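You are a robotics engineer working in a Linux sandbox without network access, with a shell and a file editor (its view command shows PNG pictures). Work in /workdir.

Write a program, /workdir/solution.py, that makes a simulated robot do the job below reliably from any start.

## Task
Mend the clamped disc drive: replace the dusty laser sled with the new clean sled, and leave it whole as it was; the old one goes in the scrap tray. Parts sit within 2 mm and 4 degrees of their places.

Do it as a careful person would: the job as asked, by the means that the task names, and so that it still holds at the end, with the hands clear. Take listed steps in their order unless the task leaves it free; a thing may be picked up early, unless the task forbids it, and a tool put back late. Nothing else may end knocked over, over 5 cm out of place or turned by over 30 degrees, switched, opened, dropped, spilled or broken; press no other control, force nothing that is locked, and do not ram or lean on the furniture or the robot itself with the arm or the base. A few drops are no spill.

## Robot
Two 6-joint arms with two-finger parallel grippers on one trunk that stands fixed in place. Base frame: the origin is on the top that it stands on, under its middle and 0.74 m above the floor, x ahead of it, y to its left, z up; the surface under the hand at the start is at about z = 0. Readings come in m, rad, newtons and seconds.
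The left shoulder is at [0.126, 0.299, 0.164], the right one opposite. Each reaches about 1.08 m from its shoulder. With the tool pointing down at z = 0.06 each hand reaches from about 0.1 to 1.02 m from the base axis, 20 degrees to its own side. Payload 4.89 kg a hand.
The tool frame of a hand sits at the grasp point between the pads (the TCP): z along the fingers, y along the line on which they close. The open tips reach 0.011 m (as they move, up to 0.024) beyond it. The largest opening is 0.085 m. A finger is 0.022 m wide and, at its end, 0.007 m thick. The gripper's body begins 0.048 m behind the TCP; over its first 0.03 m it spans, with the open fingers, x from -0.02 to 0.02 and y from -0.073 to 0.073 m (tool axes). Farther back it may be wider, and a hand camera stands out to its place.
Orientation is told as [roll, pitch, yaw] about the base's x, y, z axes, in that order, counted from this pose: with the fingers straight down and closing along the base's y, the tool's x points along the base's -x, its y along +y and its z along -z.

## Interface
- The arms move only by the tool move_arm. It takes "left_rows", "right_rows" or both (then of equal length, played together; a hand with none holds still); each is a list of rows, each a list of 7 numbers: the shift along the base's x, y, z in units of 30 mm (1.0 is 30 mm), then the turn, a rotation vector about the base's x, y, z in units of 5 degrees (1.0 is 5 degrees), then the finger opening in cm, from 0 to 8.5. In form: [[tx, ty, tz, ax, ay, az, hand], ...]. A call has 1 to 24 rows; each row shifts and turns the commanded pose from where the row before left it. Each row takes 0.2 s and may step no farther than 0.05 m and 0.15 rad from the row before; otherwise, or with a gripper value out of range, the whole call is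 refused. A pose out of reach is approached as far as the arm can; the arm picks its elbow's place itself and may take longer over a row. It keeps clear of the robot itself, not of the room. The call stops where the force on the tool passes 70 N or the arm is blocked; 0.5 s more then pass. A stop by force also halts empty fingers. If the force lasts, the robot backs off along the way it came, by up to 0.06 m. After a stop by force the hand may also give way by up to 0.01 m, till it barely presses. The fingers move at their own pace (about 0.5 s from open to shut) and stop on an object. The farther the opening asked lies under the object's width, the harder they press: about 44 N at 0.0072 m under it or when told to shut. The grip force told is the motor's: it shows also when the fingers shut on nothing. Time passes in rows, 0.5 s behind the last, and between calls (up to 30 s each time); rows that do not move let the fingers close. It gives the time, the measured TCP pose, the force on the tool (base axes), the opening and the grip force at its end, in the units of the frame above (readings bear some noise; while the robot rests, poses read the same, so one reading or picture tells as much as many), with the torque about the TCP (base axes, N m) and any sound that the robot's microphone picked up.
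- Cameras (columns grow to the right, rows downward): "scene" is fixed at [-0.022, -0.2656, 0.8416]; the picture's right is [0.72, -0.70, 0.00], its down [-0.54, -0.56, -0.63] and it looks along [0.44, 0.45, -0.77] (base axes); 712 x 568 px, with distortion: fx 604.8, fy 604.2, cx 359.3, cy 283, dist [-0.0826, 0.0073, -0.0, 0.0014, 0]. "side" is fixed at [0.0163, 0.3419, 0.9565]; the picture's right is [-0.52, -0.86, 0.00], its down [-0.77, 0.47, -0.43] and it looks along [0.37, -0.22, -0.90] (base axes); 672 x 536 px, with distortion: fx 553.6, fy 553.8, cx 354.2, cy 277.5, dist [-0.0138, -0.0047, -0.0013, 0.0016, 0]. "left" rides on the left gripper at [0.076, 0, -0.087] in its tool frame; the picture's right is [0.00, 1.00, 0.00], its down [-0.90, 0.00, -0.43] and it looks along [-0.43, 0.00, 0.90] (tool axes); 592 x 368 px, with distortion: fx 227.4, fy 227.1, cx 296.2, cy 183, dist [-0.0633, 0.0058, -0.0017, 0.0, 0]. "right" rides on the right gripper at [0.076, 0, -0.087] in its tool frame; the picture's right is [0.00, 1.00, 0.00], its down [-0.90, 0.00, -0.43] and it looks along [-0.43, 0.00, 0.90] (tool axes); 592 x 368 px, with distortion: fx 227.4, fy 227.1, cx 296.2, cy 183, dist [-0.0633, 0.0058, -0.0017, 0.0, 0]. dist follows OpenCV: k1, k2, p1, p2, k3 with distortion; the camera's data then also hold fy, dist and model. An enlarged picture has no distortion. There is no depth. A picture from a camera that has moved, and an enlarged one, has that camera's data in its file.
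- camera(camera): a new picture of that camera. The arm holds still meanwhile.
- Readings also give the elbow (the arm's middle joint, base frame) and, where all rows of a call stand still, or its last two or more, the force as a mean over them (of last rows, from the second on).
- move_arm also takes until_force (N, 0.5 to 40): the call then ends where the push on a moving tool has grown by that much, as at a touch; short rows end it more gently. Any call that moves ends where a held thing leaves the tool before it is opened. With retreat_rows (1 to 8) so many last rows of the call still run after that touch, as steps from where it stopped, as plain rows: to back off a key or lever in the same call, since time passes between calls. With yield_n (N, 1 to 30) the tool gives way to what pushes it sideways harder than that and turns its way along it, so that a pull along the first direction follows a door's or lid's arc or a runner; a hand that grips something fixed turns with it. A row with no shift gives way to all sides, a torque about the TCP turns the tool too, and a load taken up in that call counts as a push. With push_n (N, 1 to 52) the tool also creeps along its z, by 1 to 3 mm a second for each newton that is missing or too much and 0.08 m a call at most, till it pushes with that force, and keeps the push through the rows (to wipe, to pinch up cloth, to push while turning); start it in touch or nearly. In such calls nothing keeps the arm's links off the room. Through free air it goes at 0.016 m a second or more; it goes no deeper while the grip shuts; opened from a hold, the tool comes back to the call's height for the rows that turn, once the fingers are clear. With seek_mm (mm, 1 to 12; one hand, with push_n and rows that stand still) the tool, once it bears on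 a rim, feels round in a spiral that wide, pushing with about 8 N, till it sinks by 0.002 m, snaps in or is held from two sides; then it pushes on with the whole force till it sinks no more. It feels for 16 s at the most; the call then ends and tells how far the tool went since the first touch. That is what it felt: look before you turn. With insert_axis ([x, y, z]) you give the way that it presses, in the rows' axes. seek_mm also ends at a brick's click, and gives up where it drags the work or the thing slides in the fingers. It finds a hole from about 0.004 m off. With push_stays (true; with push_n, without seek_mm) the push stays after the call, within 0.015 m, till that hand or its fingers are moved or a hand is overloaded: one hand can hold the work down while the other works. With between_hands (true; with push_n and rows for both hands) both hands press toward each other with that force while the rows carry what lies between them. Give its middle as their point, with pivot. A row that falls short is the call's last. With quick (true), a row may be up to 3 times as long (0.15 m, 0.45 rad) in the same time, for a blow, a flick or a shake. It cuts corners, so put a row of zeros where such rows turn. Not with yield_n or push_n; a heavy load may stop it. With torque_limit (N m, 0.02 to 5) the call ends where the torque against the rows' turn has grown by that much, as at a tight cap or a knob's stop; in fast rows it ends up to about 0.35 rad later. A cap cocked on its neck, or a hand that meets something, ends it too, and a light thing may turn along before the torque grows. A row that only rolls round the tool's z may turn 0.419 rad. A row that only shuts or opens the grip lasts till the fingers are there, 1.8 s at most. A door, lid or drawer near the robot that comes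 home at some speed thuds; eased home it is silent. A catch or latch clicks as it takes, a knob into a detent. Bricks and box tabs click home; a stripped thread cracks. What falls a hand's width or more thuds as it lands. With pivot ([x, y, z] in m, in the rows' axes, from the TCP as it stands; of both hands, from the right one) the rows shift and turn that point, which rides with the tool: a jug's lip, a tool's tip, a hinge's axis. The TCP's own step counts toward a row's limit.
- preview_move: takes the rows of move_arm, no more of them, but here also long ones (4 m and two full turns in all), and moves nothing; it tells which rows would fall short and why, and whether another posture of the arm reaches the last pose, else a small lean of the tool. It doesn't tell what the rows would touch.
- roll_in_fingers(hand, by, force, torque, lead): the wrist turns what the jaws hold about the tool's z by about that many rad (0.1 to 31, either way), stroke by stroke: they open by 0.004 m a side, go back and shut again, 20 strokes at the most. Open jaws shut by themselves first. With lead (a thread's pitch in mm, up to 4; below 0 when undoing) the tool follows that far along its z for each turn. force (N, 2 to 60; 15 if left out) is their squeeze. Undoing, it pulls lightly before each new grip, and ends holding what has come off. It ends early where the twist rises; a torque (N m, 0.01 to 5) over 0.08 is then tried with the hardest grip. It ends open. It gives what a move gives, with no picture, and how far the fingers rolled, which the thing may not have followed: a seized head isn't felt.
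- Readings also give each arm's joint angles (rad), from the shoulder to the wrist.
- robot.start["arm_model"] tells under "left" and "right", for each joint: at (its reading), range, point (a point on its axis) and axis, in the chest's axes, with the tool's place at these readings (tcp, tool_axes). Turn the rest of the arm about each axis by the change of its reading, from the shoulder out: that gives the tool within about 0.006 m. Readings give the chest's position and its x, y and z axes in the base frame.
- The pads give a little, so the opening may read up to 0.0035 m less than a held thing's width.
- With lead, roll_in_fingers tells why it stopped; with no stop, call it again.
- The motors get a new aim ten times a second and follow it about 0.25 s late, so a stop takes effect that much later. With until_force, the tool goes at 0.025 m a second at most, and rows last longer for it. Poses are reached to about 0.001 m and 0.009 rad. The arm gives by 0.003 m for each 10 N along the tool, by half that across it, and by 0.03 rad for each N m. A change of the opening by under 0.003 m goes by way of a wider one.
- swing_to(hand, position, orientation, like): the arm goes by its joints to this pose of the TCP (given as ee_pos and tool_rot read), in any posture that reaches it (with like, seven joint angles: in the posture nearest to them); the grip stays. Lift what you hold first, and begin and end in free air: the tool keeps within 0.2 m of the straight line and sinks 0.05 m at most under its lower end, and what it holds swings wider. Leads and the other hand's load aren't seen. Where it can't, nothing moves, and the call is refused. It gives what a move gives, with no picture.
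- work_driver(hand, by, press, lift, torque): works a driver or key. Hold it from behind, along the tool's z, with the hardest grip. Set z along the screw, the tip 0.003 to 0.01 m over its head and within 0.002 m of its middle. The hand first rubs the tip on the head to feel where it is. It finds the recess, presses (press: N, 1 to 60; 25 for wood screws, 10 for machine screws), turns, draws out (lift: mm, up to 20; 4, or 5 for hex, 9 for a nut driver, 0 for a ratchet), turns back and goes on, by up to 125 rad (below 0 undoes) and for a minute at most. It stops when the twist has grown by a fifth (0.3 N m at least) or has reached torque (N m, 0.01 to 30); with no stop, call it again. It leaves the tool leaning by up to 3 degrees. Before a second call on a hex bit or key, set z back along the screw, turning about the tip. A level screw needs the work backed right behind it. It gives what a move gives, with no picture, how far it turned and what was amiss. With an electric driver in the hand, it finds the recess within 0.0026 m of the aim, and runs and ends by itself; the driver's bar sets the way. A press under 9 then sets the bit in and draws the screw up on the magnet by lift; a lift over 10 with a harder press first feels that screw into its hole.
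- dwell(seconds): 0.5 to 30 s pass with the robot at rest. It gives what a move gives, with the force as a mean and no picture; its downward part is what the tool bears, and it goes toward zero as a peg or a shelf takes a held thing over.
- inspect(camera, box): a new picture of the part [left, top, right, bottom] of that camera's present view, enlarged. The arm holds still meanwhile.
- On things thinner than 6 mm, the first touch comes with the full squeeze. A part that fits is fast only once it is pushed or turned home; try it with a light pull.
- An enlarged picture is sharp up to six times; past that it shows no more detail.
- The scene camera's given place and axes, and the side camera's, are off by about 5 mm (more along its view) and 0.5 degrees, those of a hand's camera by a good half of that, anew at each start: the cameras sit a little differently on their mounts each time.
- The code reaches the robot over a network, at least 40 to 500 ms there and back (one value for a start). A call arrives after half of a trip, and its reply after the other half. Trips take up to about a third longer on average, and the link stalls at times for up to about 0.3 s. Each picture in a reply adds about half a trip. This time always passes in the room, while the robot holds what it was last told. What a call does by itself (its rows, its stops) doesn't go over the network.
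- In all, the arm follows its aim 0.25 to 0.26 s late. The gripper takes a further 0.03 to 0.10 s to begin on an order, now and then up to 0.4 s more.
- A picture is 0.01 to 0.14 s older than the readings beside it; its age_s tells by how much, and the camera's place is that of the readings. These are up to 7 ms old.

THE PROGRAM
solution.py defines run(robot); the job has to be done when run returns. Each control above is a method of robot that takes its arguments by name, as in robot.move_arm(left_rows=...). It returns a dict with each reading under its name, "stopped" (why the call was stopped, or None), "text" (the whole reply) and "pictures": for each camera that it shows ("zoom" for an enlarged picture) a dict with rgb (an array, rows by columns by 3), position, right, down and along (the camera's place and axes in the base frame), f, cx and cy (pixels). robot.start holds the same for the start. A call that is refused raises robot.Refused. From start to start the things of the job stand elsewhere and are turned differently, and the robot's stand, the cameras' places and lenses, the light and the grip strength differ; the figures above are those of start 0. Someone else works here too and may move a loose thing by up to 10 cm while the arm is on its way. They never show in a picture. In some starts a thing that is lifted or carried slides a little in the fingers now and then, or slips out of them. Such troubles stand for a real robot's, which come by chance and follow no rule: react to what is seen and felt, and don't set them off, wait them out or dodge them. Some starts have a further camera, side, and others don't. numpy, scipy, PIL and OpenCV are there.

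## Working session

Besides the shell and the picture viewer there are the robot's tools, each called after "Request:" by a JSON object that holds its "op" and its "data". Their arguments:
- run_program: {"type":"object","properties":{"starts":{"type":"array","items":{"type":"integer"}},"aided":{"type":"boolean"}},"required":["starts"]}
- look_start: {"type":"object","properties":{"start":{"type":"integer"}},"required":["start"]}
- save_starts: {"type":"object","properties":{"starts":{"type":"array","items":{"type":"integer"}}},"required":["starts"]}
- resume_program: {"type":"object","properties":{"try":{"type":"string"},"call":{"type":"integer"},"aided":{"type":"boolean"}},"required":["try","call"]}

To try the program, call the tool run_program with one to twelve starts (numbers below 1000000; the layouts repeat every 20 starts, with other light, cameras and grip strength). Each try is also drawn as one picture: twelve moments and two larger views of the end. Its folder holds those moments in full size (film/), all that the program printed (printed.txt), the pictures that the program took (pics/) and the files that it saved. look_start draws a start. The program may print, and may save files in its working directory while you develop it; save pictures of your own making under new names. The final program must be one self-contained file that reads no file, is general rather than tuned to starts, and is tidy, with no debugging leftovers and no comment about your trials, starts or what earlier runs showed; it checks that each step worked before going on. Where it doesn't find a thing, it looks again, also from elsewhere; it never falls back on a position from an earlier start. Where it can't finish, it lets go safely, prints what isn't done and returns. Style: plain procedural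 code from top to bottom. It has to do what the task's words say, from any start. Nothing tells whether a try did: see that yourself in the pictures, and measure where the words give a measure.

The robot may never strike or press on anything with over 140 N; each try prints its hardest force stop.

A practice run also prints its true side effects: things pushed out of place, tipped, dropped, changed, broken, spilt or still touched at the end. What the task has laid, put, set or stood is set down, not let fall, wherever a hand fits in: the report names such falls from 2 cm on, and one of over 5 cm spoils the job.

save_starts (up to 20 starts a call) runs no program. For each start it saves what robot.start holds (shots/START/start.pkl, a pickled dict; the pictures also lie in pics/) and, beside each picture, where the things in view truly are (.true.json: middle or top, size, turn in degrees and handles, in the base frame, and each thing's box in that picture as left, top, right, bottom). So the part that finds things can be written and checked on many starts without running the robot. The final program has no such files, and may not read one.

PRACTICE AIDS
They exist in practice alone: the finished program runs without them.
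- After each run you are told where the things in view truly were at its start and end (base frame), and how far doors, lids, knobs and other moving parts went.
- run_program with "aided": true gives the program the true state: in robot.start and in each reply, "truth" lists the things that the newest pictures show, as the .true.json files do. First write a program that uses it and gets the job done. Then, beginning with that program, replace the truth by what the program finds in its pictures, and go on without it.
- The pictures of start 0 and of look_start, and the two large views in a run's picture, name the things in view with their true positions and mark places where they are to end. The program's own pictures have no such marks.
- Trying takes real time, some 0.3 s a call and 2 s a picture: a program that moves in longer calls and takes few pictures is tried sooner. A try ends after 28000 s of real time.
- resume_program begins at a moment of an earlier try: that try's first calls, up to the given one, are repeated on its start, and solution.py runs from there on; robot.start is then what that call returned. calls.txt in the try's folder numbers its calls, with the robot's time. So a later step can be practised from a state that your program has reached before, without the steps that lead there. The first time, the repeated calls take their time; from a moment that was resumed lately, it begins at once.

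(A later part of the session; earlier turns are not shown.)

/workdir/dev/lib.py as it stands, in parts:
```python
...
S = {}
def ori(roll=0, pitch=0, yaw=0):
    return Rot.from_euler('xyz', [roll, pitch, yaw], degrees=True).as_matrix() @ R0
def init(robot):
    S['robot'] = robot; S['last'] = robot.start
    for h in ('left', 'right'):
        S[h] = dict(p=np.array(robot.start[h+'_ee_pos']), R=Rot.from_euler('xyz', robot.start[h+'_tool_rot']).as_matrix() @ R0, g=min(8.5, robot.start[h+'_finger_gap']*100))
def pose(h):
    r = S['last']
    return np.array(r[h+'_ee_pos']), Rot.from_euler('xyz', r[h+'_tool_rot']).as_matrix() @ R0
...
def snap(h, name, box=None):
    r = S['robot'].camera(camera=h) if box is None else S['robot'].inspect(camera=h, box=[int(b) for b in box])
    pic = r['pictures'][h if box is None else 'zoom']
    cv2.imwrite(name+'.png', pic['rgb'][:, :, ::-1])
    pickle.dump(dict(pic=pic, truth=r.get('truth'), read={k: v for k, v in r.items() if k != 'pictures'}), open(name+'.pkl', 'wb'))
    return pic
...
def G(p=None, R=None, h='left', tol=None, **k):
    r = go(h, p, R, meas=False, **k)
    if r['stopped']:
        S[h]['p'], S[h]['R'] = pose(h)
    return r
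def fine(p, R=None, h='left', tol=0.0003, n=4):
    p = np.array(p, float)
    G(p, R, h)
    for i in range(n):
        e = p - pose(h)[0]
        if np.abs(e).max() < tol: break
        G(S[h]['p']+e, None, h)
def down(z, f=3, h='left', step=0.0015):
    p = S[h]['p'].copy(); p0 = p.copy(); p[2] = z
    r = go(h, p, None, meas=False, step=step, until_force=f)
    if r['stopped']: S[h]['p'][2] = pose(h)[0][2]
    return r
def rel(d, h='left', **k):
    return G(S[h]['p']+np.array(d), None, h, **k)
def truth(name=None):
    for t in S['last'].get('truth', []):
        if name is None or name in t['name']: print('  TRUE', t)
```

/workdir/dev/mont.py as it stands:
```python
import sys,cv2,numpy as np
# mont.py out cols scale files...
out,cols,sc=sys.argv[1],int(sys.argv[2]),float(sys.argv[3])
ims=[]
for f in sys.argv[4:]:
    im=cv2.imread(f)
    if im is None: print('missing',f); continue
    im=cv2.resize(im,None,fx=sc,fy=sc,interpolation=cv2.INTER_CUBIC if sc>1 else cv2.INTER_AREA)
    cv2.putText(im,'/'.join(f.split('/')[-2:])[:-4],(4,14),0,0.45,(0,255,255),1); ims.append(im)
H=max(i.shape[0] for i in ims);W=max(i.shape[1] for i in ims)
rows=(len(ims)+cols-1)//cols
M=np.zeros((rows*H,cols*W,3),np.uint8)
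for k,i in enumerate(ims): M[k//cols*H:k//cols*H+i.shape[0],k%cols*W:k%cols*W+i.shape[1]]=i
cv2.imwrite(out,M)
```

View /tmp/m.png

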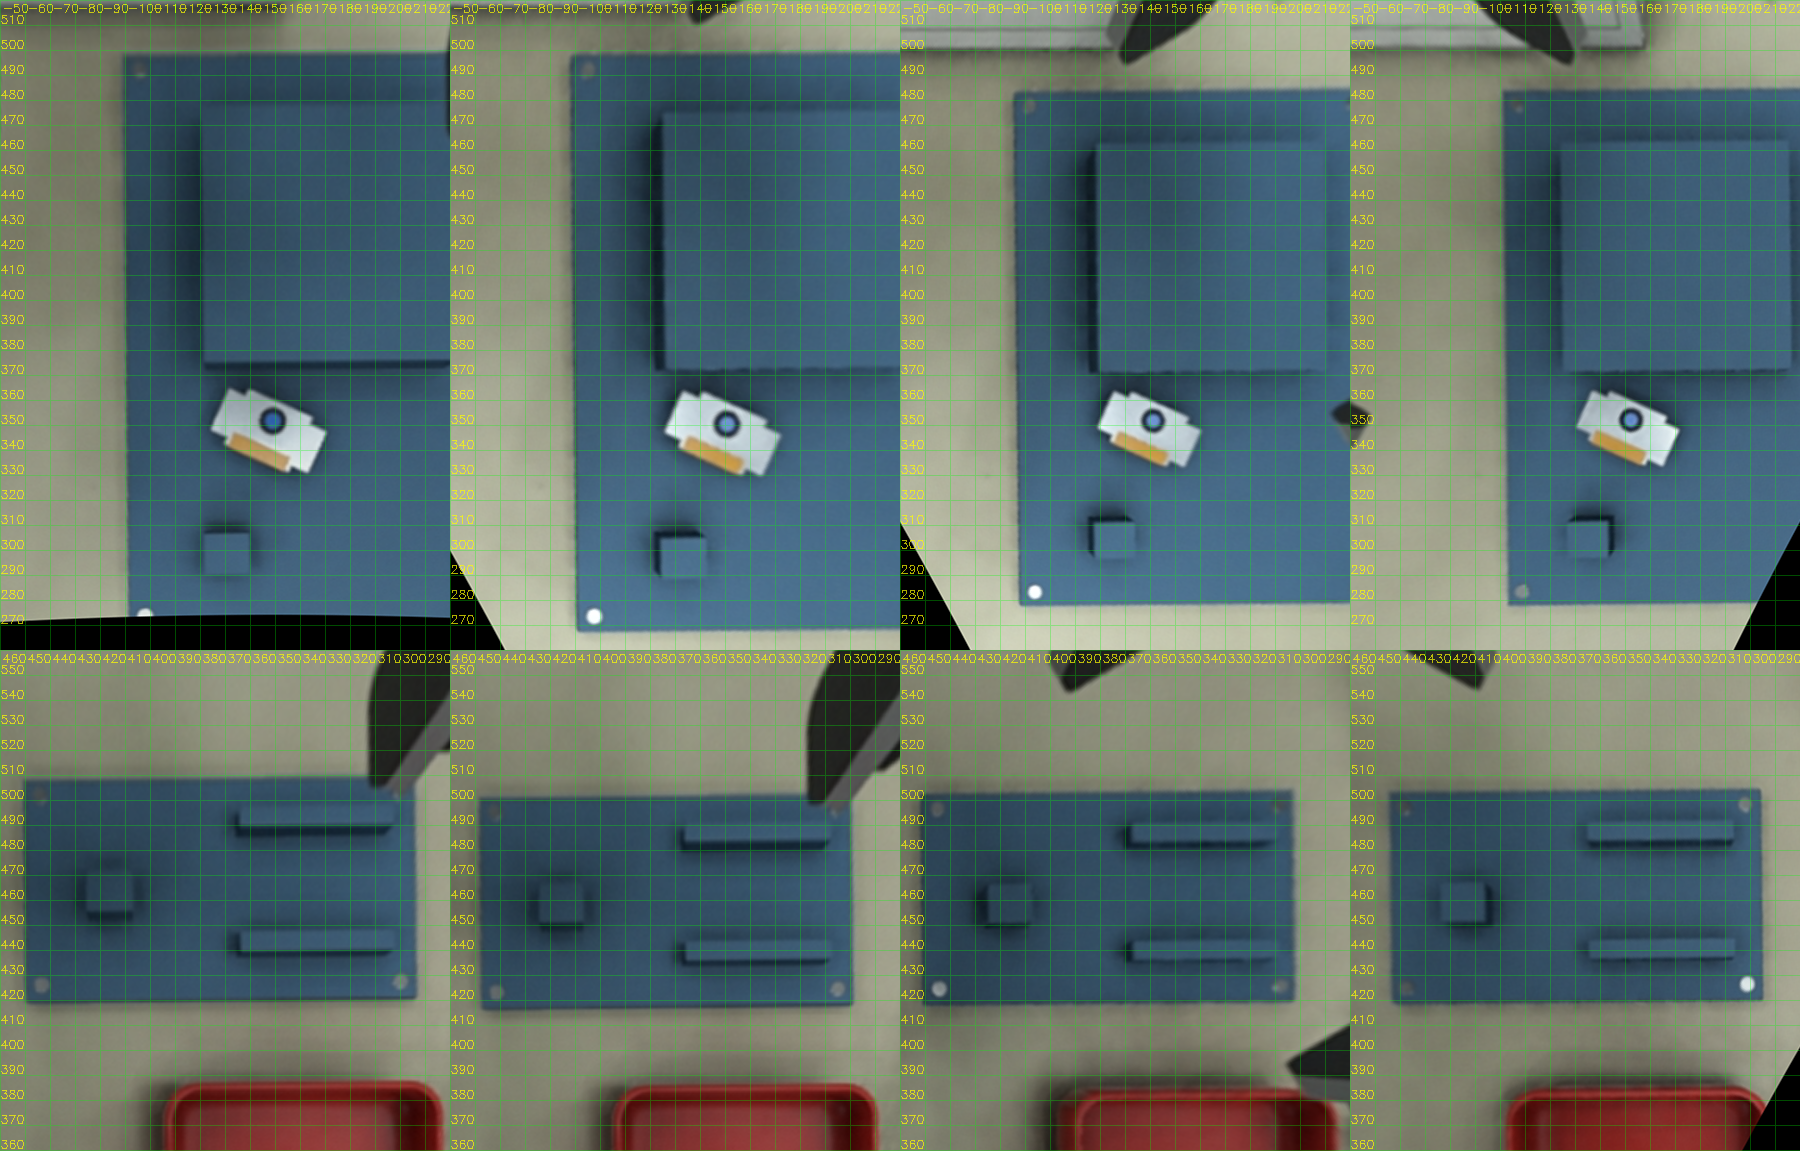

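```bash
cd /workdir; cat > dev/e6.py <<'E'
def run(robot):
    init(robot)
    G([0.335, 0.172, 0.07], ori(0,0,0), g=6.4)
    fine([0.335, 0.172, 0.06])
    snap('left','b0')
    down(0.03)
    rel([0,0,0.002])
    fine([0.335,0.172,pose('left')[0][2]+0.0025])
    r=G(g=4.4, p=S['left']['p'], still=3)
    snap('left','b1'); truth('plate')
    for i in range(5):
        r=rel([0,0,0.0015], still=2)
    snap('left','b2'); truth('plate')
    r=rel([0,0,0.03], step=0.01, still=3)
    snap('left','b3'); truth('plate')
    G([0.463, 0.337, 0.08], step=0.02)
    snap('left','b4'); truth('plate')
    down(0.02, 4, step=0.003)
    snap('left','b5'); truth('plate')
    G(g=6.4, p=S['left']['p'], still=3)
    rel([0,0,0.04], step=0.02)
    snap('left','b6'); truth('plate')
    G([0.335, 0.172, 0.08], g=8.5)
    k=0
    for yaw in (-90,-45, 0, 45, 90):
        G([0.33, 0.172, 0.06], ori(0,0,yaw))
        snap('left', 'v%d'%k); snap('left', 'z%d'%k,[220,140,372,235]); k+=1
    truth('sled')
E
cat dev/lib.py dev/e6.py > solution.py
```

```text
(no output)
```

Request:
{"op": "resume_program", "data": {"try": "006_start0", "call": 41, "aided": true}}

```text
start 0: the program ran to its end; ended at 120 s after 43 calls; force stops 0; side effects: none; picture: runs/007_start0/film.png
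truly, at the start (base frame, m): clean sled middle [0.347, -0.157, 0.006], turned -115.0 degrees; taped drive lid middle [0.356, 0.172, 0.043], turned -90.0 degrees; drv scrap top [0.32, 0.345, 0.004], turned -90.0 degrees; leaflet middle [0.615, 0.044, 0.133], turned -91.0 degrees; scrap tray middle [0.32, 0.345, 0.013], turned -90.0 degrees
truly, at the end (base frame, m): clean sled middle [0.347, -0.157, 0.006], turned -115.0 degrees; deck plate middle [0.463, 0.335, 0.015], turned -90.0 degrees; taped drive lid middle [0.415, -0.149, 0.026], turned -90.0 degrees; dusty laser sled middle [0.319, 0.172, 0.028], turned -90.0 degrees; drv scrap top [0.32, 0.345, 0.004], turned -90.0 degrees; scrap tray middle [0.32, 0.345, 0.013], turned -90.0 degrees; leaflet middle [0.615, 0.044, 0.133], turned -91.0 degrees; intake grille middle [0.325, -0.56, 0.041], turned -90.0 degrees; fan motor middle [0.44, -0.544, 0.041], turned -90.0 degrees; lint filter middle [0.325, -0.61, 0.041], turned -90.0 degrees; nozzle grille middle [0.315, -0.66, 0.03], turned -90.0 degrees; heater coil middle [0.43, -0.645, 0.031], turned -90.0 degrees
718, 0.0846] rot [ 0.1 -0.4  0.2] F [-0.7, -0.4, 0.0] M [0.01, -0.01, -0.04] gap 0.052 gf 42.8 stop None []
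  TRUE {'name': 'deck plate', 'centre': [0.336, 0.172, 0.066], 'size': [0.052, 0.076, 0.008], 'yaw': -90.0, 'tilt': 1, 'foot_top_z': [0.062, 0.071]}
 left t 91.0 p [0.4617, 0.3367, 0.0794] rot [ 0.1 -0.3  0.2] F [0.9, -0.4, 0.4] M [0.01, 0.01, 0.03] gap 0.052 gf 43.2 stop None []
  TRUE {'name': 'deck plate', 'centre': [0.463, 0.337, 0.061], 'size': [0.052, 0.076, 0.008], 'yaw': -90.0, 'tilt': 1, 'foot_top_z': [0.056, 0.066]}
 left t 95.8 p [0.4623, 0.3349, 0.0339] rot [ 0.1 -0.4  0.2] F [-0.5, 0.1, -0.3] M [-0.03, -0.02, 0.0] gap 0.052 gf 43.4 stop stopped in row 17 (left hand): the force on the tool changed by as much as was asked; the commanded pose now lies on the row's line, as far along as the tool got []
  TRUE {'name': 'deck plate', 'centre': [0.463, 0.335, 0.015], 'size': [0.052, 0.076, 0.008], 'yaw': -90.0, 'tilt': 1, 'foot_top_z': [0.011, 0.02]}
 left t 98.2 p [0.4614, 0.3358, 0.0336] rot [ 0.1 -0.4  0.2] F [0.1, 0.5, 0.3] M [-0.02, -0.03, -0.01] gap 0.0637 gf 0.0 stop None []
 left t 99.5 p [0.462, 0.3358, 0.0744] rot [ 0.1 -0.4  0.2] F [-0.3, 0.5, -0.1] M [0.01, -0.03, -0.03] gap 0.0637 gf 0.1 stop None []
  TRUE {'name': 'deck plate', 'centre': [0.463, 0.335, 0.015], 'size': [0.052, 0.076, 0.008], 'yaw': -90.0, 'tilt': 0, 'foot_top_z': [0.011, 0.019]}
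 left t 102.0 p [0.3352, 0.17, 0.0799] rot [ 0.4 -0.5  0.2] F [0.2, 0.3, 0.6] M [-0.01, 0.01, -0.03] gap 0.0848 gf 0.1 stop None []
 left t 105.4 p [0.3291, 0.1721, 0.06] rot [ -0.1  -0.3 -90.2] F [0.8, 0.4, -0.2] M [0.0, 0.0, 0.0] gap 0.0848 gf 0.1 stop None []
 left t 108.8 p [0.3295, 0.1711, 0.061] rot [  0.   -0.3 -44.8] F [0.6, 0.0, -0.6] M [0.0, 0.02, 0.01] gap 0.0848 gf 0.0 stop None []
 left t 112.1 p [0.3293, 0.1711, 0.0602] rot [ 0.  -0.3  0.1] F [0.0, 0.2, 0.1] M [-0.06, -0.04, 0.0] gap 0.0848 gf 0.0 stop None []
 left t 115.3 p [0.3289, 0.1715, 0.0603] rot [ 0.  -0.3 45.2] F [-0.2, -0.2, 0.4] M [-0.01, -0.01, -0.04] gap 0.0848 gf 0.0 stop None []
 left t 118.6 p [0.3294, 0.1712, 0.061] rot [ 0.1 -0.3 90.3] F [0.6, 0.0, -1.0] M [-0.01, 0.0, -0.01] gap 0.0848 gf 0.0 stop None []
  TRUE {'name': 'clean sled', 'centre': [0.347, -0.157, 0.006], 'size': [0.042, 0.024, 0.006], 'yaw': -115.0, 'tilt': 0, 'foot_top_z': [0.003, 0.009]}
  TRUE {'name': 'dusty laser sled', 'centre': [0.319, 0.172, 0.028], 'size': [0.042, 0.024, 0.006], 'yaw': -90.0, 'tilt': 0, 'foot_top_z': [0.025, 0.031]}
```

```bash
cd /workdir; cd $(ls -d runs/* | tail -1); pwd; grep -E "^ left|^ right|TRUE.*(lid|sled|plate|shield|cover)|sound" printed.txt | cut -c1-220;  python ../../dev/mont.py /tmp/m.png 3 1 b0.png b1.png b3.png b4.png b5.png b6.png v0.png v2.png v3.png z0.png z2.png z3.png
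```

```text
/workdir/runs/007_start0
 left t 63.6 p [0.335, 0.1716, 0.0696] rot [-0.2  0.   0. ] F [-0.3, -0.1, 0.3] M [-0.03, 0.0, 0.0] gap 0.0641 gf 0.0 stop None []
 left t 64.6 p [0.3347, 0.1718, 0.0599] rot [-0.2  0.   0.2] F [-0.4, -0.3, 0.2] M [0.02, -0.02, 0.03] gap 0.0641 gf 0.0 stop None []
 left t 65.7 p [0.3357, 0.171, 0.0605] rot [-0.2  0.   0.2] F [-0.4, -0.5, 0.2] M [0.0, -0.02, -0.04] gap 0.0641 gf 0.0 stop None []
 left t 66.7 p [0.3349, 0.1718, 0.0591] rot [-0.2  0.   0.2] F [0.4, -0.2, 0.1] M [0.02, 0.02, 0.0] gap 0.0641 gf 0.0 stop None []
 left t 67.7 p [0.3355, 0.1725, 0.06] rot [-0.2  0.   0.2] F [-0.7, -0.5, 0.1] M [-0.04, 0.0, -0.03] gap 0.0641 gf 0.0 stop None []
 left t 68.8 p [0.3348, 0.1716, 0.0602] rot [-0.2  0.   0.2] F [0.0, -0.9, -0.1] M [-0.03, 0.01, 0.0] gap 0.0641 gf 0.1 stop None []
 left t 72.9 p [0.3342, 0.1725, 0.0434] rot [-0.1  0.   0.2] F [0.0, -0.8, 0.9] M [0.03, 0.01, 0.04] gap 0.0641 gf 0.4 stop stopped in row 14 (left hand): the force on the tool changed by as much as was asked; the comman
 left t 74.0 p [0.3336, 0.1715, 0.0453] rot [-0.2  0.   0.2] F [-0.8, 0.4, 0.5] M [-0.02, -0.02, 0.0] gap 0.0641 gf 0.0 stop None []
 left t 75.1 p [0.3353, 0.1718, 0.0477] rot [-0.2  0.   0.2] F [0.0, 0.2, 0.2] M [0.0, 0.03, -0.01] gap 0.0641 gf 0.0 stop None []
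 left t 76.9 p [0.3343, 0.1712, 0.0482] rot [ 0.1 -0.3  0.2] F [-0.6, 0.0, 1.2] M [-0.04, 0.03, 0.02] gap 0.052 gf 42.7 stop None []
  TRUE {'name': 'deck plate', 'centre': [0.336, 0.171, 0.03], 'size': [0.052, 0.076, 0.008], 'yaw': -90.0, 'tilt': 1, 'foot_top_z': [0.025, 0.034]}
 left t 78.9 p [0.3346, 0.1714, 0.0495] rot [ 0.1 -0.4  0.2] F [0.5, 0.0, 0.2] M [-0.02, -0.02, -0.04] gap 0.052 gf 42.7 stop None []
 left t 80.3 p [0.3345, 0.1716, 0.0504] rot [ 0.1 -0.4  0.2] F [-0.2, -0.2, 0.0] M [-0.01, -0.05, 0.02] gap 0.052 gf 43.0 stop None []
 left t 81.8 p [0.3345, 0.1711, 0.0521] rot [ 0.1 -0.4  0.2] F [-0.1, 0.0, -0.3] M [-0.04, 0.02, -0.04] gap 0.052 gf 43.2 stop None []
 left t 83.2 p [0.3347, 0.1712, 0.0532] rot [ 0.1 -0.4  0.2] F [1.0, 0.1, -0.5] M [-0.02, 0.02, -0.01] gap 0.052 gf 42.8 stop None []
 left t 84.7 p [0.3345, 0.1715, 0.0552] rot [ 0.1 -0.4  0.2] F [0.1, 0.1, -0.2] M [0.01, -0.01, -0.01] gap 0.052 gf 43.1 stop None []
  TRUE {'name': 'deck plate', 'centre': [0.335, 0.171, 0.037], 'size': [0.052, 0.076, 0.008], 'yaw': -90.0, 'tilt': 1, 'foot_top_z': [0.032, 0.041]}
 left t 87.5 p [0.3344, 0.1718, 0.0846] rot [ 0.1 -0.4  0.2] F [-0.7, -0.4, 0.0] M [0.01, -0.01, -0.04] gap 0.052 gf 42.8 stop None []
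  TRUE {'name': 'deck plate', 'centre': [0.336, 0.172, 0.066], 'size': [0.052, 0.076, 0.008], 'yaw': -90.0, 'tilt': 1, 'foot_top_z': [0.062, 0.071]}
 left t 91.0 p [0.4617, 0.3367, 0.0794] rot [ 0.1 -0.3  0.2] F [0.9, -0.4, 0.4] M [0.01, 0.01, 0.03] gap 0.052 gf 43.2 stop None []
  TRUE {'name': 'deck plate', 'centre': [0.463, 0.337, 0.061], 'size': [0.052, 0.076, 0.008], 'yaw': -90.0, 'tilt': 1, 'foot_top_z': [0.056, 0.066]}
 left t 95.8 p [0.4623, 0.3349, 0.0339] rot [ 0.1 -0.4  0.2] F [-0.5, 0.1, -0.3] M [-0.03, -0.02, 0.0] gap 0.052 gf 43.4 stop stopped in row 17 (left hand): the force on the tool changed by as much as was asked; the comm
  TRUE {'name': 'deck plate', 'centre': [0.463, 0.335, 0.015], 'size': [0.052, 0.076, 0.008], 'yaw': -90.0, 'tilt': 1, 'foot_top_z': [0.011, 0.02]}
 left t 98.2 p [0.4614, 0.3358, 0.0336] rot [ 0.1 -0.4  0.2] F [0.1, 0.5, 0.3] M [-0.02, -0.03, -0.01] gap 0.0637 gf 0.0 stop None []
 left t 99.5 p [0.462, 0.3358, 0.0744] rot [ 0.1 -0.4  0.2] F [-0.3, 0.5, -0.1] M [0.01, -0.03, -0.03] gap 0.0637 gf 0.1 stop None []
  TRUE {'name': 'deck plate', 'centre': [0.463, 0.335, 0.015], 'size': [0.052, 0.076, 0.008], 'yaw': -90.0, 'tilt': 0, 'foot_top_z': [0.011, 0.019]}
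 left t 102.0 p [0.3352, 0.17, 0.0799] rot [ 0.4 -0.5  0.2] F [0.2, 0.3, 0.6] M [-0.01, 0.01, -0.03] gap 0.0848 gf 0.1 stop None []
 left t 105.4 p [0.3291, 0.1721, 0.06] rot [ -0.1  -0.3 -90.2] F [0.8, 0.4, -0.2] M [0.0, 0.0, 0.0] gap 0.0848 gf 0.1 stop None []
 left t 108.8 p [0.3295, 0.1711, 0.061] rot [  0.   -0.3 -44.8] F [0.6, 0.0, -0.6] M [0.0, 0.02, 0.01] gap 0.0848 gf 0.0 stop None []
 left t 112.1 p [0.3293, 0.1711, 0.0602] rot [ 0.  -0.3  0.1] F [0.0, 0.2, 0.1] M [-0.06, -0.04, 0.0] gap 0.0848 gf 0.0 stop None []
 left t 115.3 p [0.3289, 0.1715, 0.0603] rot [ 0.  -0.3 45.2] F [-0.2, -0.2, 0.4] M [-0.01, -0.01, -0.04] gap 0.0848 gf 0.0 stop None []
 left t 118.6 p [0.3294, 0.1712, 0.061] rot [ 0.1 -0.3 90.3] F [0.6, 0.0, -1.0] M [-0.01, 0.0, -0.01] gap 0.0848 gf 0.0 stop None []
  TRUE {'name': 'clean sled', 'centre': [0.347, -0.157, 0.006], 'size': [0.042, 0.024, 0.006], 'yaw': -115.0, 'tilt': 0, 'foot_top_z': [0.003, 0.009]}
  TRUE {'name': 'dusty laser sled', 'centre': [0.319, 0.172, 0.028], 'size': [0.042, 0.024, 0.006], 'yaw': -90.0, 'tilt': 0, 'foot_top_z': [0.025, 0.031]}
```

View /tmp/m.png

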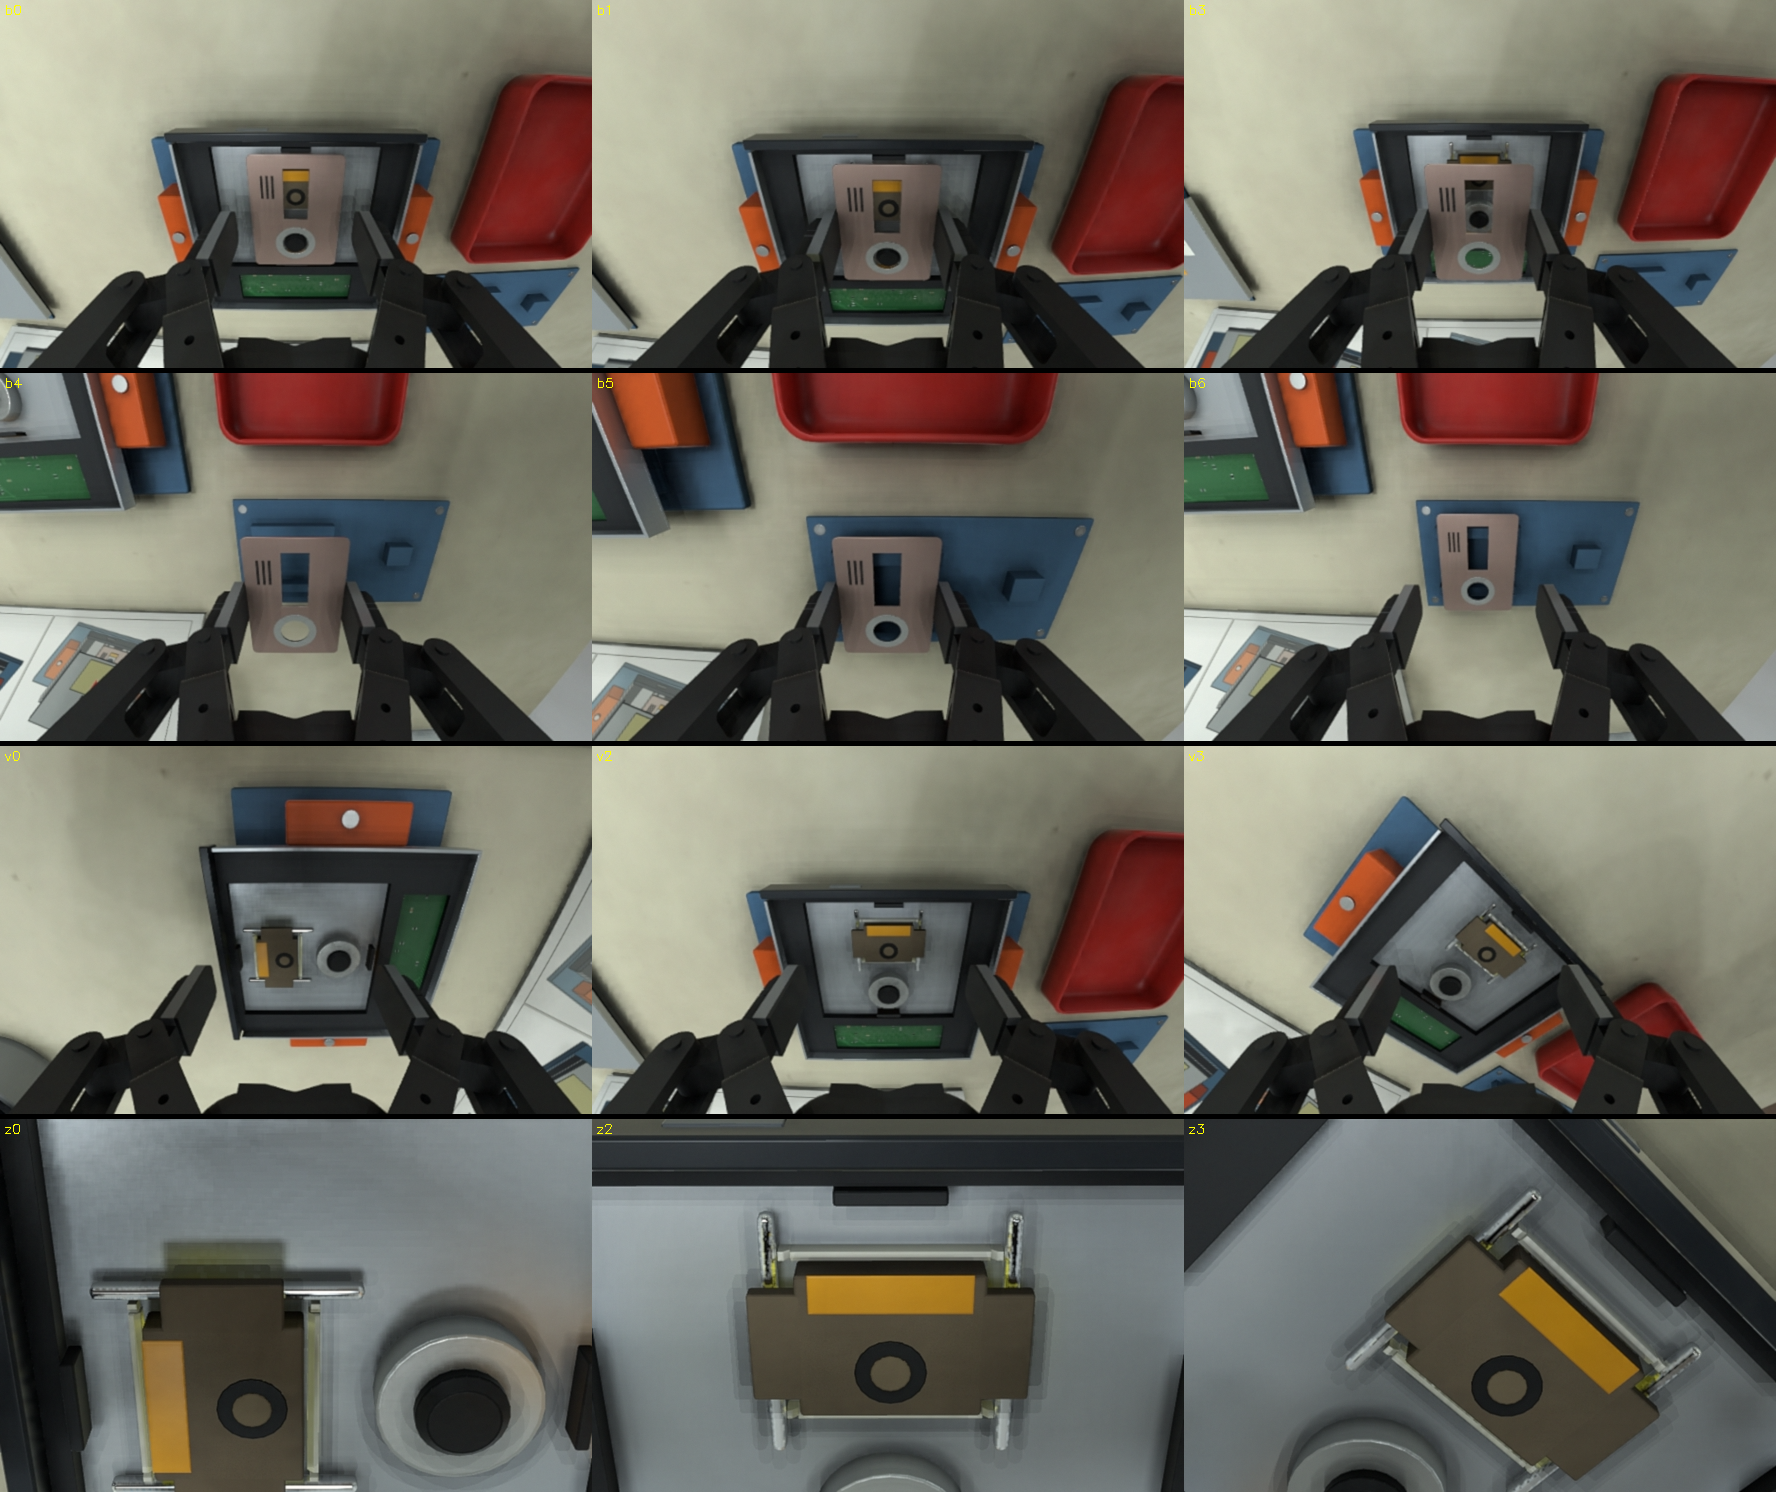

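```bash
cd /workdir; tail -3 runs/007_start0/calls.txt; cat > dev/e7.py <<'E'
def press(n, dz=0.0007, lim=15):
    for i in range(n):
        r = rel([0,0,-dz], still=2)
        if r['left_ft_force'][2] > lim: break
def run(robot):
    init(robot)
    G([0.319, 0.172, 0.07], ori(0,0,0), g=5.4)
    fine([0.319, 0.172, 0.056])
    snap('left','c0')
    down(0.03)
    fine([0.319,0.172,0.0485])
    r=G(g=3.4, p=S['left']['p'], still=3)
    snap('left','c1'); truth('dusty')
    for i in range(5):
        r=rel([0,0,0.0015], still=2)
    r=rel([0,0,0.03], step=0.01, still=3)
    snap('left','c3'); snap('left','c3z',[220,140,372,260]); truth('dusty')
    G([0.28, 0.172, 0.08], step=0.02)
    snap('left','c4'); snap('left','c4z',[220,160,372,280]);
    G([0.36, 0.172, 0.08], step=0.02)
    snap('left','c5'); snap('left','c5z',[220,90,372,210]);
    print('--- put back')
    G([0.319,0.172,0.07]); fine([0.319,0.172,0.057])
    down(0.04); press(6, lim=10)
    snap('left','c6'); truth('dusty')
    G(g=5.4, p=S['left']['p'], still=3)
    G([0.319,0.172,0.08]); snap('left','c7'); truth('dusty')
    print('--- plate')
    G([0.463,0.335,0.08], g=6.4); fine([0.463,0.335,0.034])
    G(g=4.4, p=S['left']['p'], still=3)
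    rel([0,0,0.05],step=0.01); G([0.335,0.172,0.08],step=0.02); fine([0.335,0.172,0.058]); snap('left','d0'); truth('plate')
    down(0.04); press(6, lim=12)
    snap('left','d1'); truth('plate')
    G(g=6.4, p=S['left']['p'], still=3)
    G([0.335,0.172,0.1]); snap('left','d2'); truth('plate')
    print('--- lid')
    G([0.418,-0.149,0.1], ori(0,0,-90), g=2.2); fine([0.418,-0.149,0.051])
    G(g=0, p=S['left']['p'], still=3)
    rel([0,0,0.05],step=0.01); G([0.359,0.172,0.1],step=0.02); fine([0.359,0.172,0.075]); snap('left','e0'); truth('lid')
    down(0.05); press(10, lim=25)
    snap('left','e1'); truth('lid')
    G(g=2.2, p=S['left']['p'], still=3)
    G([0.359,0.172,0.1]); snap('left','e2'); truth('lid')
E
cat dev/lib.py dev/e7.py > solution.py
```

```text
82 118.6 s move_arm
83 118.9 s camera
84 119.5 s inspect
```

Request:
{"op": "resume_program", "data": {"try": "007_start0", "call": 84, "aided": true}}

```text
start 0: the program ran to its end; ended at 255 s after 99 calls; force stops 0; side effects: none; picture: runs/008_start0/film.png
truly, at the start (base frame, m): clean sled middle [0.347, -0.157, 0.006], turned -115.0 degrees; taped drive lid middle [0.356, 0.172, 0.043], turned -90.0 degrees; drv scrap top [0.32, 0.345, 0.004], turned -90.0 degrees; leaflet middle [0.615, 0.044, 0.133], turned -91.0 degrees; scrap tray middle [0.32, 0.345, 0.013], turned -90.0 degrees
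truly, at the end (base frame, m): clean sled middle [0.347, -0.157, 0.006], turned -115.0 degrees; taped drive lid middle [0.356, 0.172, 0.044], turned -90.0 degrees; dusty laser sled middle [0.319, 0.171, 0.028], turned -90.0 degrees; drv scrap top [0.32, 0.345, 0.004], turned -90.0 degrees; scrap tray middle [0.32, 0.345, 0.013], turned -90.0 degrees; leaflet middle [0.615, 0.044, 0.133], turned -91.0 degrees; intake grille middle [0.325, -0.56, 0.041], turned -90.0 degrees; fan motor middle [0.44, -0.544, 0.041], turned -90.0 degrees; lint filter middle [0.325, -0.61, 0.041], turned -90.0 degrees; nozzle grille middle [0.315, -0.66, 0.03], turned -90.0 degrees; heater coil middle [0.43, -0.645, 0.031], turned -90.0 degrees
 rot [ -0.2   0.  -90. ] F [0.1, -0.6, -0.1] M [0.0, -0.02, -0.04] gap 0.0027 gf 38.9 stop None []
  TRUE {'name': 'taped drive lid', 'centre': [0.356, 0.173, 0.05], 'size': [0.132, 0.13, 0.023], 'yaw': -90.0, 'tilt': 3, 'foot_top_z': [0.035, 0.065]}
 left t 235.5 p [0.3598, 0.1722, 0.0718] rot [ -0.1   0.1 -90. ] F [0.2, -0.8, 0.6] M [0.07, 0.04, -0.01] gap 0.0027 gf 38.5 stop stopped in row 4 (left hand): the force on the tool changed by as much as was asked; the commanded pose now lies on the row's line, as far along as the tool got []
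 left t 237.0 p [0.3597, 0.1721, 0.0718] rot [ -0.2   0.1 -90. ] F [0.6, -0.1, 1.2] M [0.05, 0.02, -0.04] gap 0.0027 gf 38.2 stop None []
 left t 238.4 p [0.3597, 0.1722, 0.0715] rot [ -0.2   0.2 -90. ] F [-0.3, 0.4, 2.8] M [0.16, 0.02, 0.04] gap 0.0027 gf 38.8 stop None []
 left t 239.8 p [0.3595, 0.1722, 0.0707] rot [ -0.2   0.4 -90. ] F [-1.2, -0.9, 4.4] M [0.24, 0.02, 0.0] gap 0.0027 gf 38.1 stop None []
 left t 241.3 p [0.3595, 0.1722, 0.0707] rot [ -0.2   0.4 -90. ] F [-0.7, -0.6, 4.9] M [0.25, 0.0, 0.0] gap 0.0027 gf 38.7 stop None []
 left t 242.7 p [0.3595, 0.1722, 0.0707] rot [ -0.2   0.3 -90. ] F [-1.5, -2.4, 4.3] M [0.2, 0.01, 0.03] gap 0.0027 gf 38.6 stop None []
 left t 244.2 p [0.3595, 0.172, 0.0705] rot [ -0.1   0.5 -90. ] F [-0.8, -0.6, 5.9] M [0.29, 0.0, 0.0] gap 0.0027 gf 38.1 stop None []
 left t 245.6 p [0.3596, 0.1719, 0.0698] rot [ -0.2   0.5 -89.9] F [-2.0, -2.3, 6.6] M [0.34, 0.07, 0.01] gap 0.0027 gf 38.5 stop None []
 left t 247.1 p [0.3595, 0.1717, 0.0691] rot [ -0.1   0.6 -90. ] F [-2.4, -2.3, 7.0] M [0.36, 0.02, 0.01] gap 0.0027 gf 38.6 stop None []
 left t 248.6 p [0.3595, 0.1716, 0.0687] rot [ -0.1   0.6 -90. ] F [-1.9, -1.3, 8.9] M [0.36, 0.02, -0.04] gap 0.0027 gf 38.8 stop None []
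 left t 250.0 p [0.3596, 0.1715, 0.0684] rot [ -0.1   0.5 -89.9] F [-1.2, -1.1, 10.8] M [0.35, 0.01, 0.04] gap 0.0027 gf 38.8 stop None []
  TRUE {'name': 'taped drive lid', 'centre': [0.356, 0.172, 0.043], 'size': [0.132, 0.13, 0.023], 'yaw': -90.0, 'tilt': 1, 'foot_top_z': [0.031, 0.056]}
 left t 253.3 p [0.3593, 0.1714, 0.0693] rot [ -0.1   0.7 -89.9] F [0.1, -0.5, 0.5] M [0.01, -0.02, -0.05] gap 0.0218 gf 0.1 stop None []
 left t 254.3 p [0.3584, 0.1725, 0.1018] rot [  0.   -0.1 -90. ] F [-1.1, -0.1, -0.1] M [0.03, 0.02, 0.0] gap 0.0218 gf 0.0 stop None []
  TRUE {'name': 'taped drive lid', 'centre': [0.356, 0.172, 0.044], 'size': [0.132, 0.13, 0.023], 'yaw': -90.0, 'tilt': 0, 'foot_top_z': [0.032, 0.055]}
```

```bash
cd /workdir; cd $(ls -d runs/* | tail -1); pwd; sed -E 's/stopped in row.*as far along as the tool got/TOUCH/; s/ left t [0-9.]+//; s/ M \[[^]]*\]//; s/.size.: \[[^]]*\], //' printed.txt | cut -c1-200;  python ../../dev/mont.py /tmp/m.png 3 1 c0.png c3.png c3z.png c4z.png c5z.png c7.png d2.png e0.png e2.png
```

```text
/workdir/runs/008_start0
 p [0.3193, 0.172, 0.0695] rot [-0.2  0.1  0.1] F [-0.2, -0.3, 0.4] gap 0.0541 gf 0.0 stop None []
 p [0.3187, 0.1726, 0.0559] rot [-0.2  0.1  0. ] F [-0.5, 1.0, 0.1] gap 0.0541 gf 0.1 stop None []
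 p [0.3199, 0.1714, 0.0556] rot [-0.2  0.1  0. ] F [-0.1, 0.1, 1.0] gap 0.0541 gf 0.0 stop None []
 p [0.3189, 0.1724, 0.0557] rot [-0.3  0.   0. ] F [-0.2, 0.2, 0.2] gap 0.0541 gf 0.1 stop None []
 p [0.3187, 0.1725, 0.0564] rot [-0.2  0.1  0. ] F [-0.7, -0.5, 0.1] gap 0.0541 gf 0.0 stop None []
 p [0.3188, 0.1713, 0.056] rot [-0.2  0.   0. ] F [0.0, -0.8, 0.1] gap 0.0541 gf 0.1 stop None []
 p [0.3187, 0.1716, 0.0455] rot [-0.2  0.1  0. ] F [0.2, 0.4, 1.1] gap 0.0541 gf 0.0 stop TOUCH []
 p [0.3187, 0.1727, 0.0484] rot [-0.3  0.   0. ] F [-0.4, -0.5, 0.0] gap 0.0541 gf 0.1 stop None []
 p [0.3196, 0.1718, 0.0482] rot [-0.2  0.1  0. ] F [0.1, 0.7, -0.2] gap 0.0541 gf 0.1 stop None []
 p [0.3188, 0.1726, 0.0481] rot [-0.3  0.1  0. ] F [-0.6, 0.0, 0.1] gap 0.0541 gf 0.0 stop None []
 p [0.3194, 0.1719, 0.0491] rot [-0.2  0.1  0. ] F [-0.2, 0.0, -0.2] gap 0.0541 gf 0.0 stop None []
 p [0.3186, 0.1717, 0.0492] rot [-0.2  0.   0. ] F [0.2, 0.4, -0.4] gap 0.0541 gf 0.1 stop None []
 p [0.3187, 0.1717, 0.0493] rot [-0.2  0.1  0. ] F [0.0, 0.5, 0.6] gap 0.0425 gf 42.9 stop None []
  TRUE {'name': 'dusty laser sled', 'centre': [0.319, 0.172, 0.028], 'yaw': -90.0, 'tilt': 1, 'foot_top_z': [0.025, 0.032]}
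 p [0.3183, 0.1723, 0.0504] rot [-0.2  0.1  0. ] F [0.0, -0.4, 0.1] gap 0.0425 gf 42.9 stop None []
 p [0.3182, 0.1723, 0.0516] rot [-0.2  0.1  0. ] F [-0.5, 0.5, -0.2] gap 0.0425 gf 42.7 stop None []
 p [0.3183, 0.1722, 0.053] rot [-0.2  0.1  0. ] F [0.1, 0.3, -0.1] gap 0.0425 gf 42.9 stop None []
 p [0.3182, 0.1722, 0.055] rot [-0.2  0.1  0. ] F [0.8, 0.6, 0.1] gap 0.0425 gf 43.1 stop None []
 p [0.3188, 0.1714, 0.0563] rot [-0.2  0.1  0. ] F [-0.1, -0.2, 0.1] gap 0.0425 gf 42.8 stop None []
 p [0.318, 0.171, 0.0857] rot [-0.2  0.1  0. ] F [-0.3, 0.5, 0.0] gap 0.0425 gf 42.8 stop None []
  TRUE {'name': 'dusty laser sled', 'centre': [0.318, 0.171, 0.065], 'yaw': -90.0, 'tilt': 1, 'foot_top_z': [0.061, 0.068]}
 p [0.2801, 0.1718, 0.0793] rot [-0.2  0.   0. ] F [-0.6, 0.0, 0.3] gap 0.0425 gf 42.9 stop None []
 p [0.3604, 0.1736, 0.0807] rot [-0.2  0.1  0. ] F [0.5, 0.0, -0.6] gap 0.0425 gf 43.1 stop None []
--- put back
 p [0.3188, 0.1732, 0.0706] rot [-0.2  0.   0. ] F [0.4, -0.6, -0.8] gap 0.0425 gf 43.1 stop None []
 p [0.319, 0.1733, 0.0568] rot [-0.2  0.1  0. ] F [-0.7, -0.3, -0.5] gap 0.0425 gf 43.2 stop None []
 p [0.319, 0.1718, 0.0577] rot [-0.2  0.1  0. ] F [0.9, -0.6, 0.1] gap 0.0425 gf 42.9 stop None []
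 p [0.319, 0.1718, 0.0567] rot [-0.2  0.1  0. ] F [-0.4, 0.8, 0.6] gap 0.0425 gf 42.5 stop None []
 p [0.3197, 0.1726, 0.0565] rot [-0.2  0.1  0. ] F [-0.2, 0.2, 0.5] gap 0.0425 gf 43.2 stop None []
 p [0.3187, 0.1718, 0.0567] rot [-0.2  0.1  0. ] F [0.9, 0.5, -0.9] gap 0.0425 gf 43.0 stop None []
 p [0.3183, 0.1717, 0.049] rot [-0.2  0.1  0. ] F [0.5, -0.4, 1.6] gap 0.0425 gf 43.1 stop TOUCH []
 p [0.3183, 0.1717, 0.049] rot [-0.2  0.1  0. ] F [-0.1, -0.2, 0.7] gap 0.0425 gf 43.3 stop None []
 p [0.3183, 0.1713, 0.0489] rot [-0.2  0.   0. ] F [-0.2, -0.5, 3.4] gap 0.0425 gf 43.0 stop None []
 p [0.3184, 0.1713, 0.0489] rot [-0.2  0.   0. ] F [0.5, 0.0, 2.1] gap 0.0425 gf 43.3 stop None []
 p [0.3185, 0.1713, 0.0489] rot [-0.1  0.   0.1] F [-1.1, 0.6, 5.0] gap 0.0425 gf 43.3 stop None []
 p [0.3186, 0.1712, 0.0488] rot [0.  0.  0.1] F [-2.5, 0.1, 9.1] gap 0.0425 gf 43.2 stop None []
 p [0.3186, 0.171, 0.0489] rot [0.  0.  0.1] F [-1.7, 0.7, 8.6] gap 0.0425 gf 43.8 stop None []
  TRUE {'name': 'dusty laser sled', 'centre': [0.319, 0.171, 0.028], 'yaw': -90.0, 'tilt': 0, 'foot_top_z': [0.025, 0.032]}
 p [0.3186, 0.1711, 0.049] rot [-0.2  0.1  0. ] F [0.1, -0.1, 0.6] gap 0.0536 gf 0.0 stop None []
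 p [0.3186, 0.1732, 0.0815] rot [-0.3  0.   0. ] F [0.9, -0.2, 0.3] gap 0.0536 gf 0.0 stop None []
  TRUE {'name': 'dusty laser sled', 'centre': [0.319, 0.171, 0.028], 'yaw': -90.0, 'tilt': 0, 'foot_top_z': [0.025, 0.031]}
--- plate
 p [0.4618, 0.336, 0.0804] rot [-0.3  0.1  0. ] F [0.7, -0.2, 0.2] gap 0.0637 gf 0.0 stop None []
 p [0.4629, 0.336, 0.0341] rot [-0.2  0.1  0. ] F [0.3, -1.2, -0.3] gap 0.0637 gf 0.1 stop None []
 p [0.4631, 0.335, 0.0342] rot [-0.2  0.1  0. ] F [-0.5, 0.6, -0.1] gap 0.0637 gf 0.0 stop None []
 p [0.4631, 0.3353, 0.0343] rot [-0.2  0.1  0. ] F [0.3, -1.0, 0.4] gap 0.052 gf 42.8 stop None []
 p [0.4629, 0.3357, 0.0844] rot [-0.2  0.1  0. ] F [-1.3, 0.2, 0.4] gap 0.052 gf 43.4 stop None []
 p [0.3354, 0.1728, 0.0794] rot [-0.2  0.1  0. ] F [0.3, -1.4, 0.9] gap 0.052 gf 43.0 stop None []
 p [0.3356, 0.1726, 0.0582] rot [-0.2  0.1  0. ] F [0.4, -0.9, 0.5] gap 0.052 gf 43.2 stop None []
 p [0.3357, 0.1726, 0.0583] rot [-0.2  0.1  0. ] F [0.4, -0.9, 0.2] gap 0.052 gf 43.1 stop None []
 p [0.3347, 0.1714, 0.0571] rot [-0.2  0.1  0. ] F [0.2, -0.5, -0.6] gap 0.052 gf 42.6 stop None []
 p [0.3347, 0.1718, 0.058] rot [-0.2  0.1  0. ] F [-0.3, -0.4, -0.3] gap 0.052 gf 43.4 stop None []
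 p [0.3353, 0.1723, 0.0581] rot [-0.2  0.1  0. ] F [0.6, -0.3, 0.1] gap 0.052 gf 43.4 stop None []
  TRUE {'name': 'deck plate', 'centre': [0.335, 0.172, 0.039], 'yaw': -90.0, 'tilt': 0, 'foot_top_z': [0.035, 0.043]}
 p [0.3351, 0.1725, 0.0482] rot [-0.2  0.1  0. ] F [-0.4, -0.5, 0.3] gap 0.052 gf 43.1 stop TOUCH []
 p [0.3352, 0.1725, 0.0482] rot [-0.2  0.   0. ] F [-0.9, 0.3, 3.3] gap 0.052 gf 43.0 stop None []
 p [0.3352, 0.1725, 0.0482] rot [-0.2  0.   0. ] F [-0.7, -0.5, 4.2] gap 0.052 gf 42.8 stop None []
 p [0.3353, 0.1725, 0.0482] rot [-0.2  0.1  0. ] F [-0.7, 1.6, 6.0] gap 0.052 gf 43.2 stop None []
 p [0.3354, 0.1724, 0.0482] rot [-0.2  0.1  0. ] F [-2.3, 0.6, 9.4] gap 0.052 gf 43.4 stop None []
 p [0.3355, 0.1723, 0.0482] rot [-0.2  0.   0. ] F [-3.0, 1.1, 11.9] gap 0.052 gf 43.3 stop None []
 p [0.3357, 0.1723, 0.0485] rot [-0.2  0.   0. ] F [-2.6, 0.9, 11.1] gap 0.052 gf 43.1 stop None []
  TRUE {'name': 'deck plate', 'centre': [0.336, 0.172, 0.029], 'yaw': -90.0, 'tilt': 0, 'foot_top_z': [0.025, 0.033]}
 p [0.3357, 0.1722, 0.0485] rot [-0.2  0.1  0. ] F [0.4, -0.3, 0.1] gap 0.0639 gf 0.0 stop None []
 p [0.3341, 0.1744, 0.0995] rot [-0.3  0.   0.1] F [0.1, 0.6, -0.4] gap 0.0639 gf 0.1 stop None []
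  TRUE {'name': 'deck plate', 'centre': [0.336, 0.172, 0.029], 'yaw': -90.0, 'tilt': 0, 'foot_top_z': [0.025, 0.033]}
--- lid
 p [0.4196, -0.1479, 0.1006] rot [ -0.2   0.1 -90.1] F [0.5, -0.5, -0.1] gap 0.0215 gf 0.1 stop None []
 p [0.4198, -0.1474, 0.0516] rot [ -0.2   0.  -90. ] F [0.5, 0.7, -0.3] gap 0.0215 gf 0.1 stop None []
 p [0.4186, -0.1489, 0.051] rot [ -0.1   0.  -90. ] F [-0.2, 0.2, 0.0] gap 0.0215 gf 0.0 stop None []
 p [0.4177, -0.1496, 0.0509] rot [ -0.1   0.  -90. ] F [0.0, -0.7, -0.9] gap 0.0215 gf 0.0 stop None []
 p [0.4178, -0.1478, 0.0508] rot [ -0.2   0.  -90. ] F [-0.3, -0.1, 0.7] gap 0.0215 gf 0.1 stop None []
 p [0.4168, -0.1494, 0.0508] rot [ -0.2   0.  -90. ] F [0.1, -0.6, 0.2] gap 0.0215 gf 0.1 stop None []
 p [0.4173, -0.1498, 0.0508] rot [ -0.1   0.  -90. ] F [0.4, 0.4, 0.7] gap 0.0027 gf 38.3 stop None []
 p [0.4165, -0.1509, 0.1008] rot [ -0.2   0.  -90. ] F [0.5, 0.0, -0.4] gap 0.0027 gf 38.4 stop None []
 p [0.3568, 0.1729, 0.1005] rot [ -0.2  -0.1 -90. ] F [-0.3, 0.0, -0.4] gap 0.0027 gf 38.9 stop None []
 p [0.3577, 0.1729, 0.0761] rot [ -0.1   0.  -90. ] F [0.4, 0.2, 0.3] gap 0.0027 gf 38.2 stop None []
 p [0.3596, 0.1724, 0.0745] rot [ -0.1   0.  -90. ] F [0.2, 0.4, 0.2] gap 0.0027 gf 38.0 stop None []
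 p [0.359, 0.1717, 0.0754] rot [ -0.1   0.  -90. ] F [0.7, -0.4, 0.1] gap 0.0027 gf 38.5 stop None []
 p [0.359, 0.1717, 0.0753] rot [ -0.2   0.  -90. ] F [0.1, -0.1, -0.5] gap 0.0027 gf 38.1 stop None []
 p [0.3596, 0.1725, 0.0753] rot [ -0.2   0.  -90. ] F [0.1, -0.6, -0.1] gap 0.0027 gf 38.9 stop None []
  TRUE {'name': 'taped drive lid', 'centre': [0.356, 0.173, 0.05], 'yaw': -90.0, 'tilt': 3, 'foot_top_z': [0.035, 0.065]}
 p [0.3598, 0.1722, 0.0718] rot [ -0.1   0.1 -90. ] F [0.2, -0.8, 0.6] gap 0.0027 gf 38.5 stop TOUCH []
 p [0.3597, 0.1721, 0.0718] rot [ -0.2   0.1 -90. ] F [0.6, -0.1, 1.2] gap 0.0027 gf 38.2 stop None []
 p [0.3597, 0.1722, 0.0715] rot [ -0.2   0.2 -90. ] F [-0.3, 0.4, 2.8] gap 0.0027 gf 38.8 stop None []
 p [0.3595, 0.1722, 0.0707] rot [ -0.2   0.4 -90. ] F [-1.2, -0.9, 4.4] gap 0.0027 gf 38.1 stop None []
 p [0.3595, 0.1722, 0.0707] rot [ -0.2   0.4 -90. ] F [-0.7, -0.6, 4.9] gap 0.0027 gf 38.7 stop None []
 p [0.3595, 0.1722, 0.0707] rot [ -0.2   0.3 -90. ] F [-1.5, -2.4, 4.3] gap 0.0027 gf 38.6 stop None []
 p [0.3595, 0.172, 0.0705] rot [ -0.1   0.5 -90. ] F [-0.8, -0.6, 5.9] gap 0.0027 gf 38.1 stop None []
 p [0.3596, 0.1719, 0.0698] rot [ -0.2   0.5 -89.9] F [-2.0, -2.3, 6.6] gap 0.0027 gf 38.5 stop None []
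 p [0.3595, 0.1717, 0.0691] rot [ -0.1   0.6 -90. ] F [-2.4, -2.3, 7.0] gap 0.0027 gf 38.6 stop None []
 p [0.3595, 0.1716, 0.0687] rot [ -0.1   0.6 -90. ] F [-1.9, -1.3, 8.9] gap 0.0027 gf 38.8 stop None []
 p [0.3596, 0.1715, 0.0684] rot [ -0.1   0.5 -89.9] F [-1.2, -1.1, 10.8] gap 0.0027 gf 38.8 stop None []
  TRUE {'name': 'taped drive lid', 'centre': [0.356, 0.172, 0.043], 'yaw': -90.0, 'tilt': 1, 'foot_top_z': [0.031, 0.056]}
 p [0.3593, 0.1714, 0.0693] rot [ -0.1   0.7 -89.9] F [0.1, -0.5, 0.5] gap 0.0218 gf 0.1 stop None []
 p [0.3584, 0.1725, 0.1018] rot [  0.   -0.1 -90. ] F [-1.1, -0.1, -0.1] gap 0.0218 gf 0.0 stop None []
  TRUE {'name': 'taped drive lid', 'centre': [0.356, 0.172, 0.044], 'yaw': -90.0, 'tilt': 0, 'foot_top_z': [0.032, 0.055]}
```

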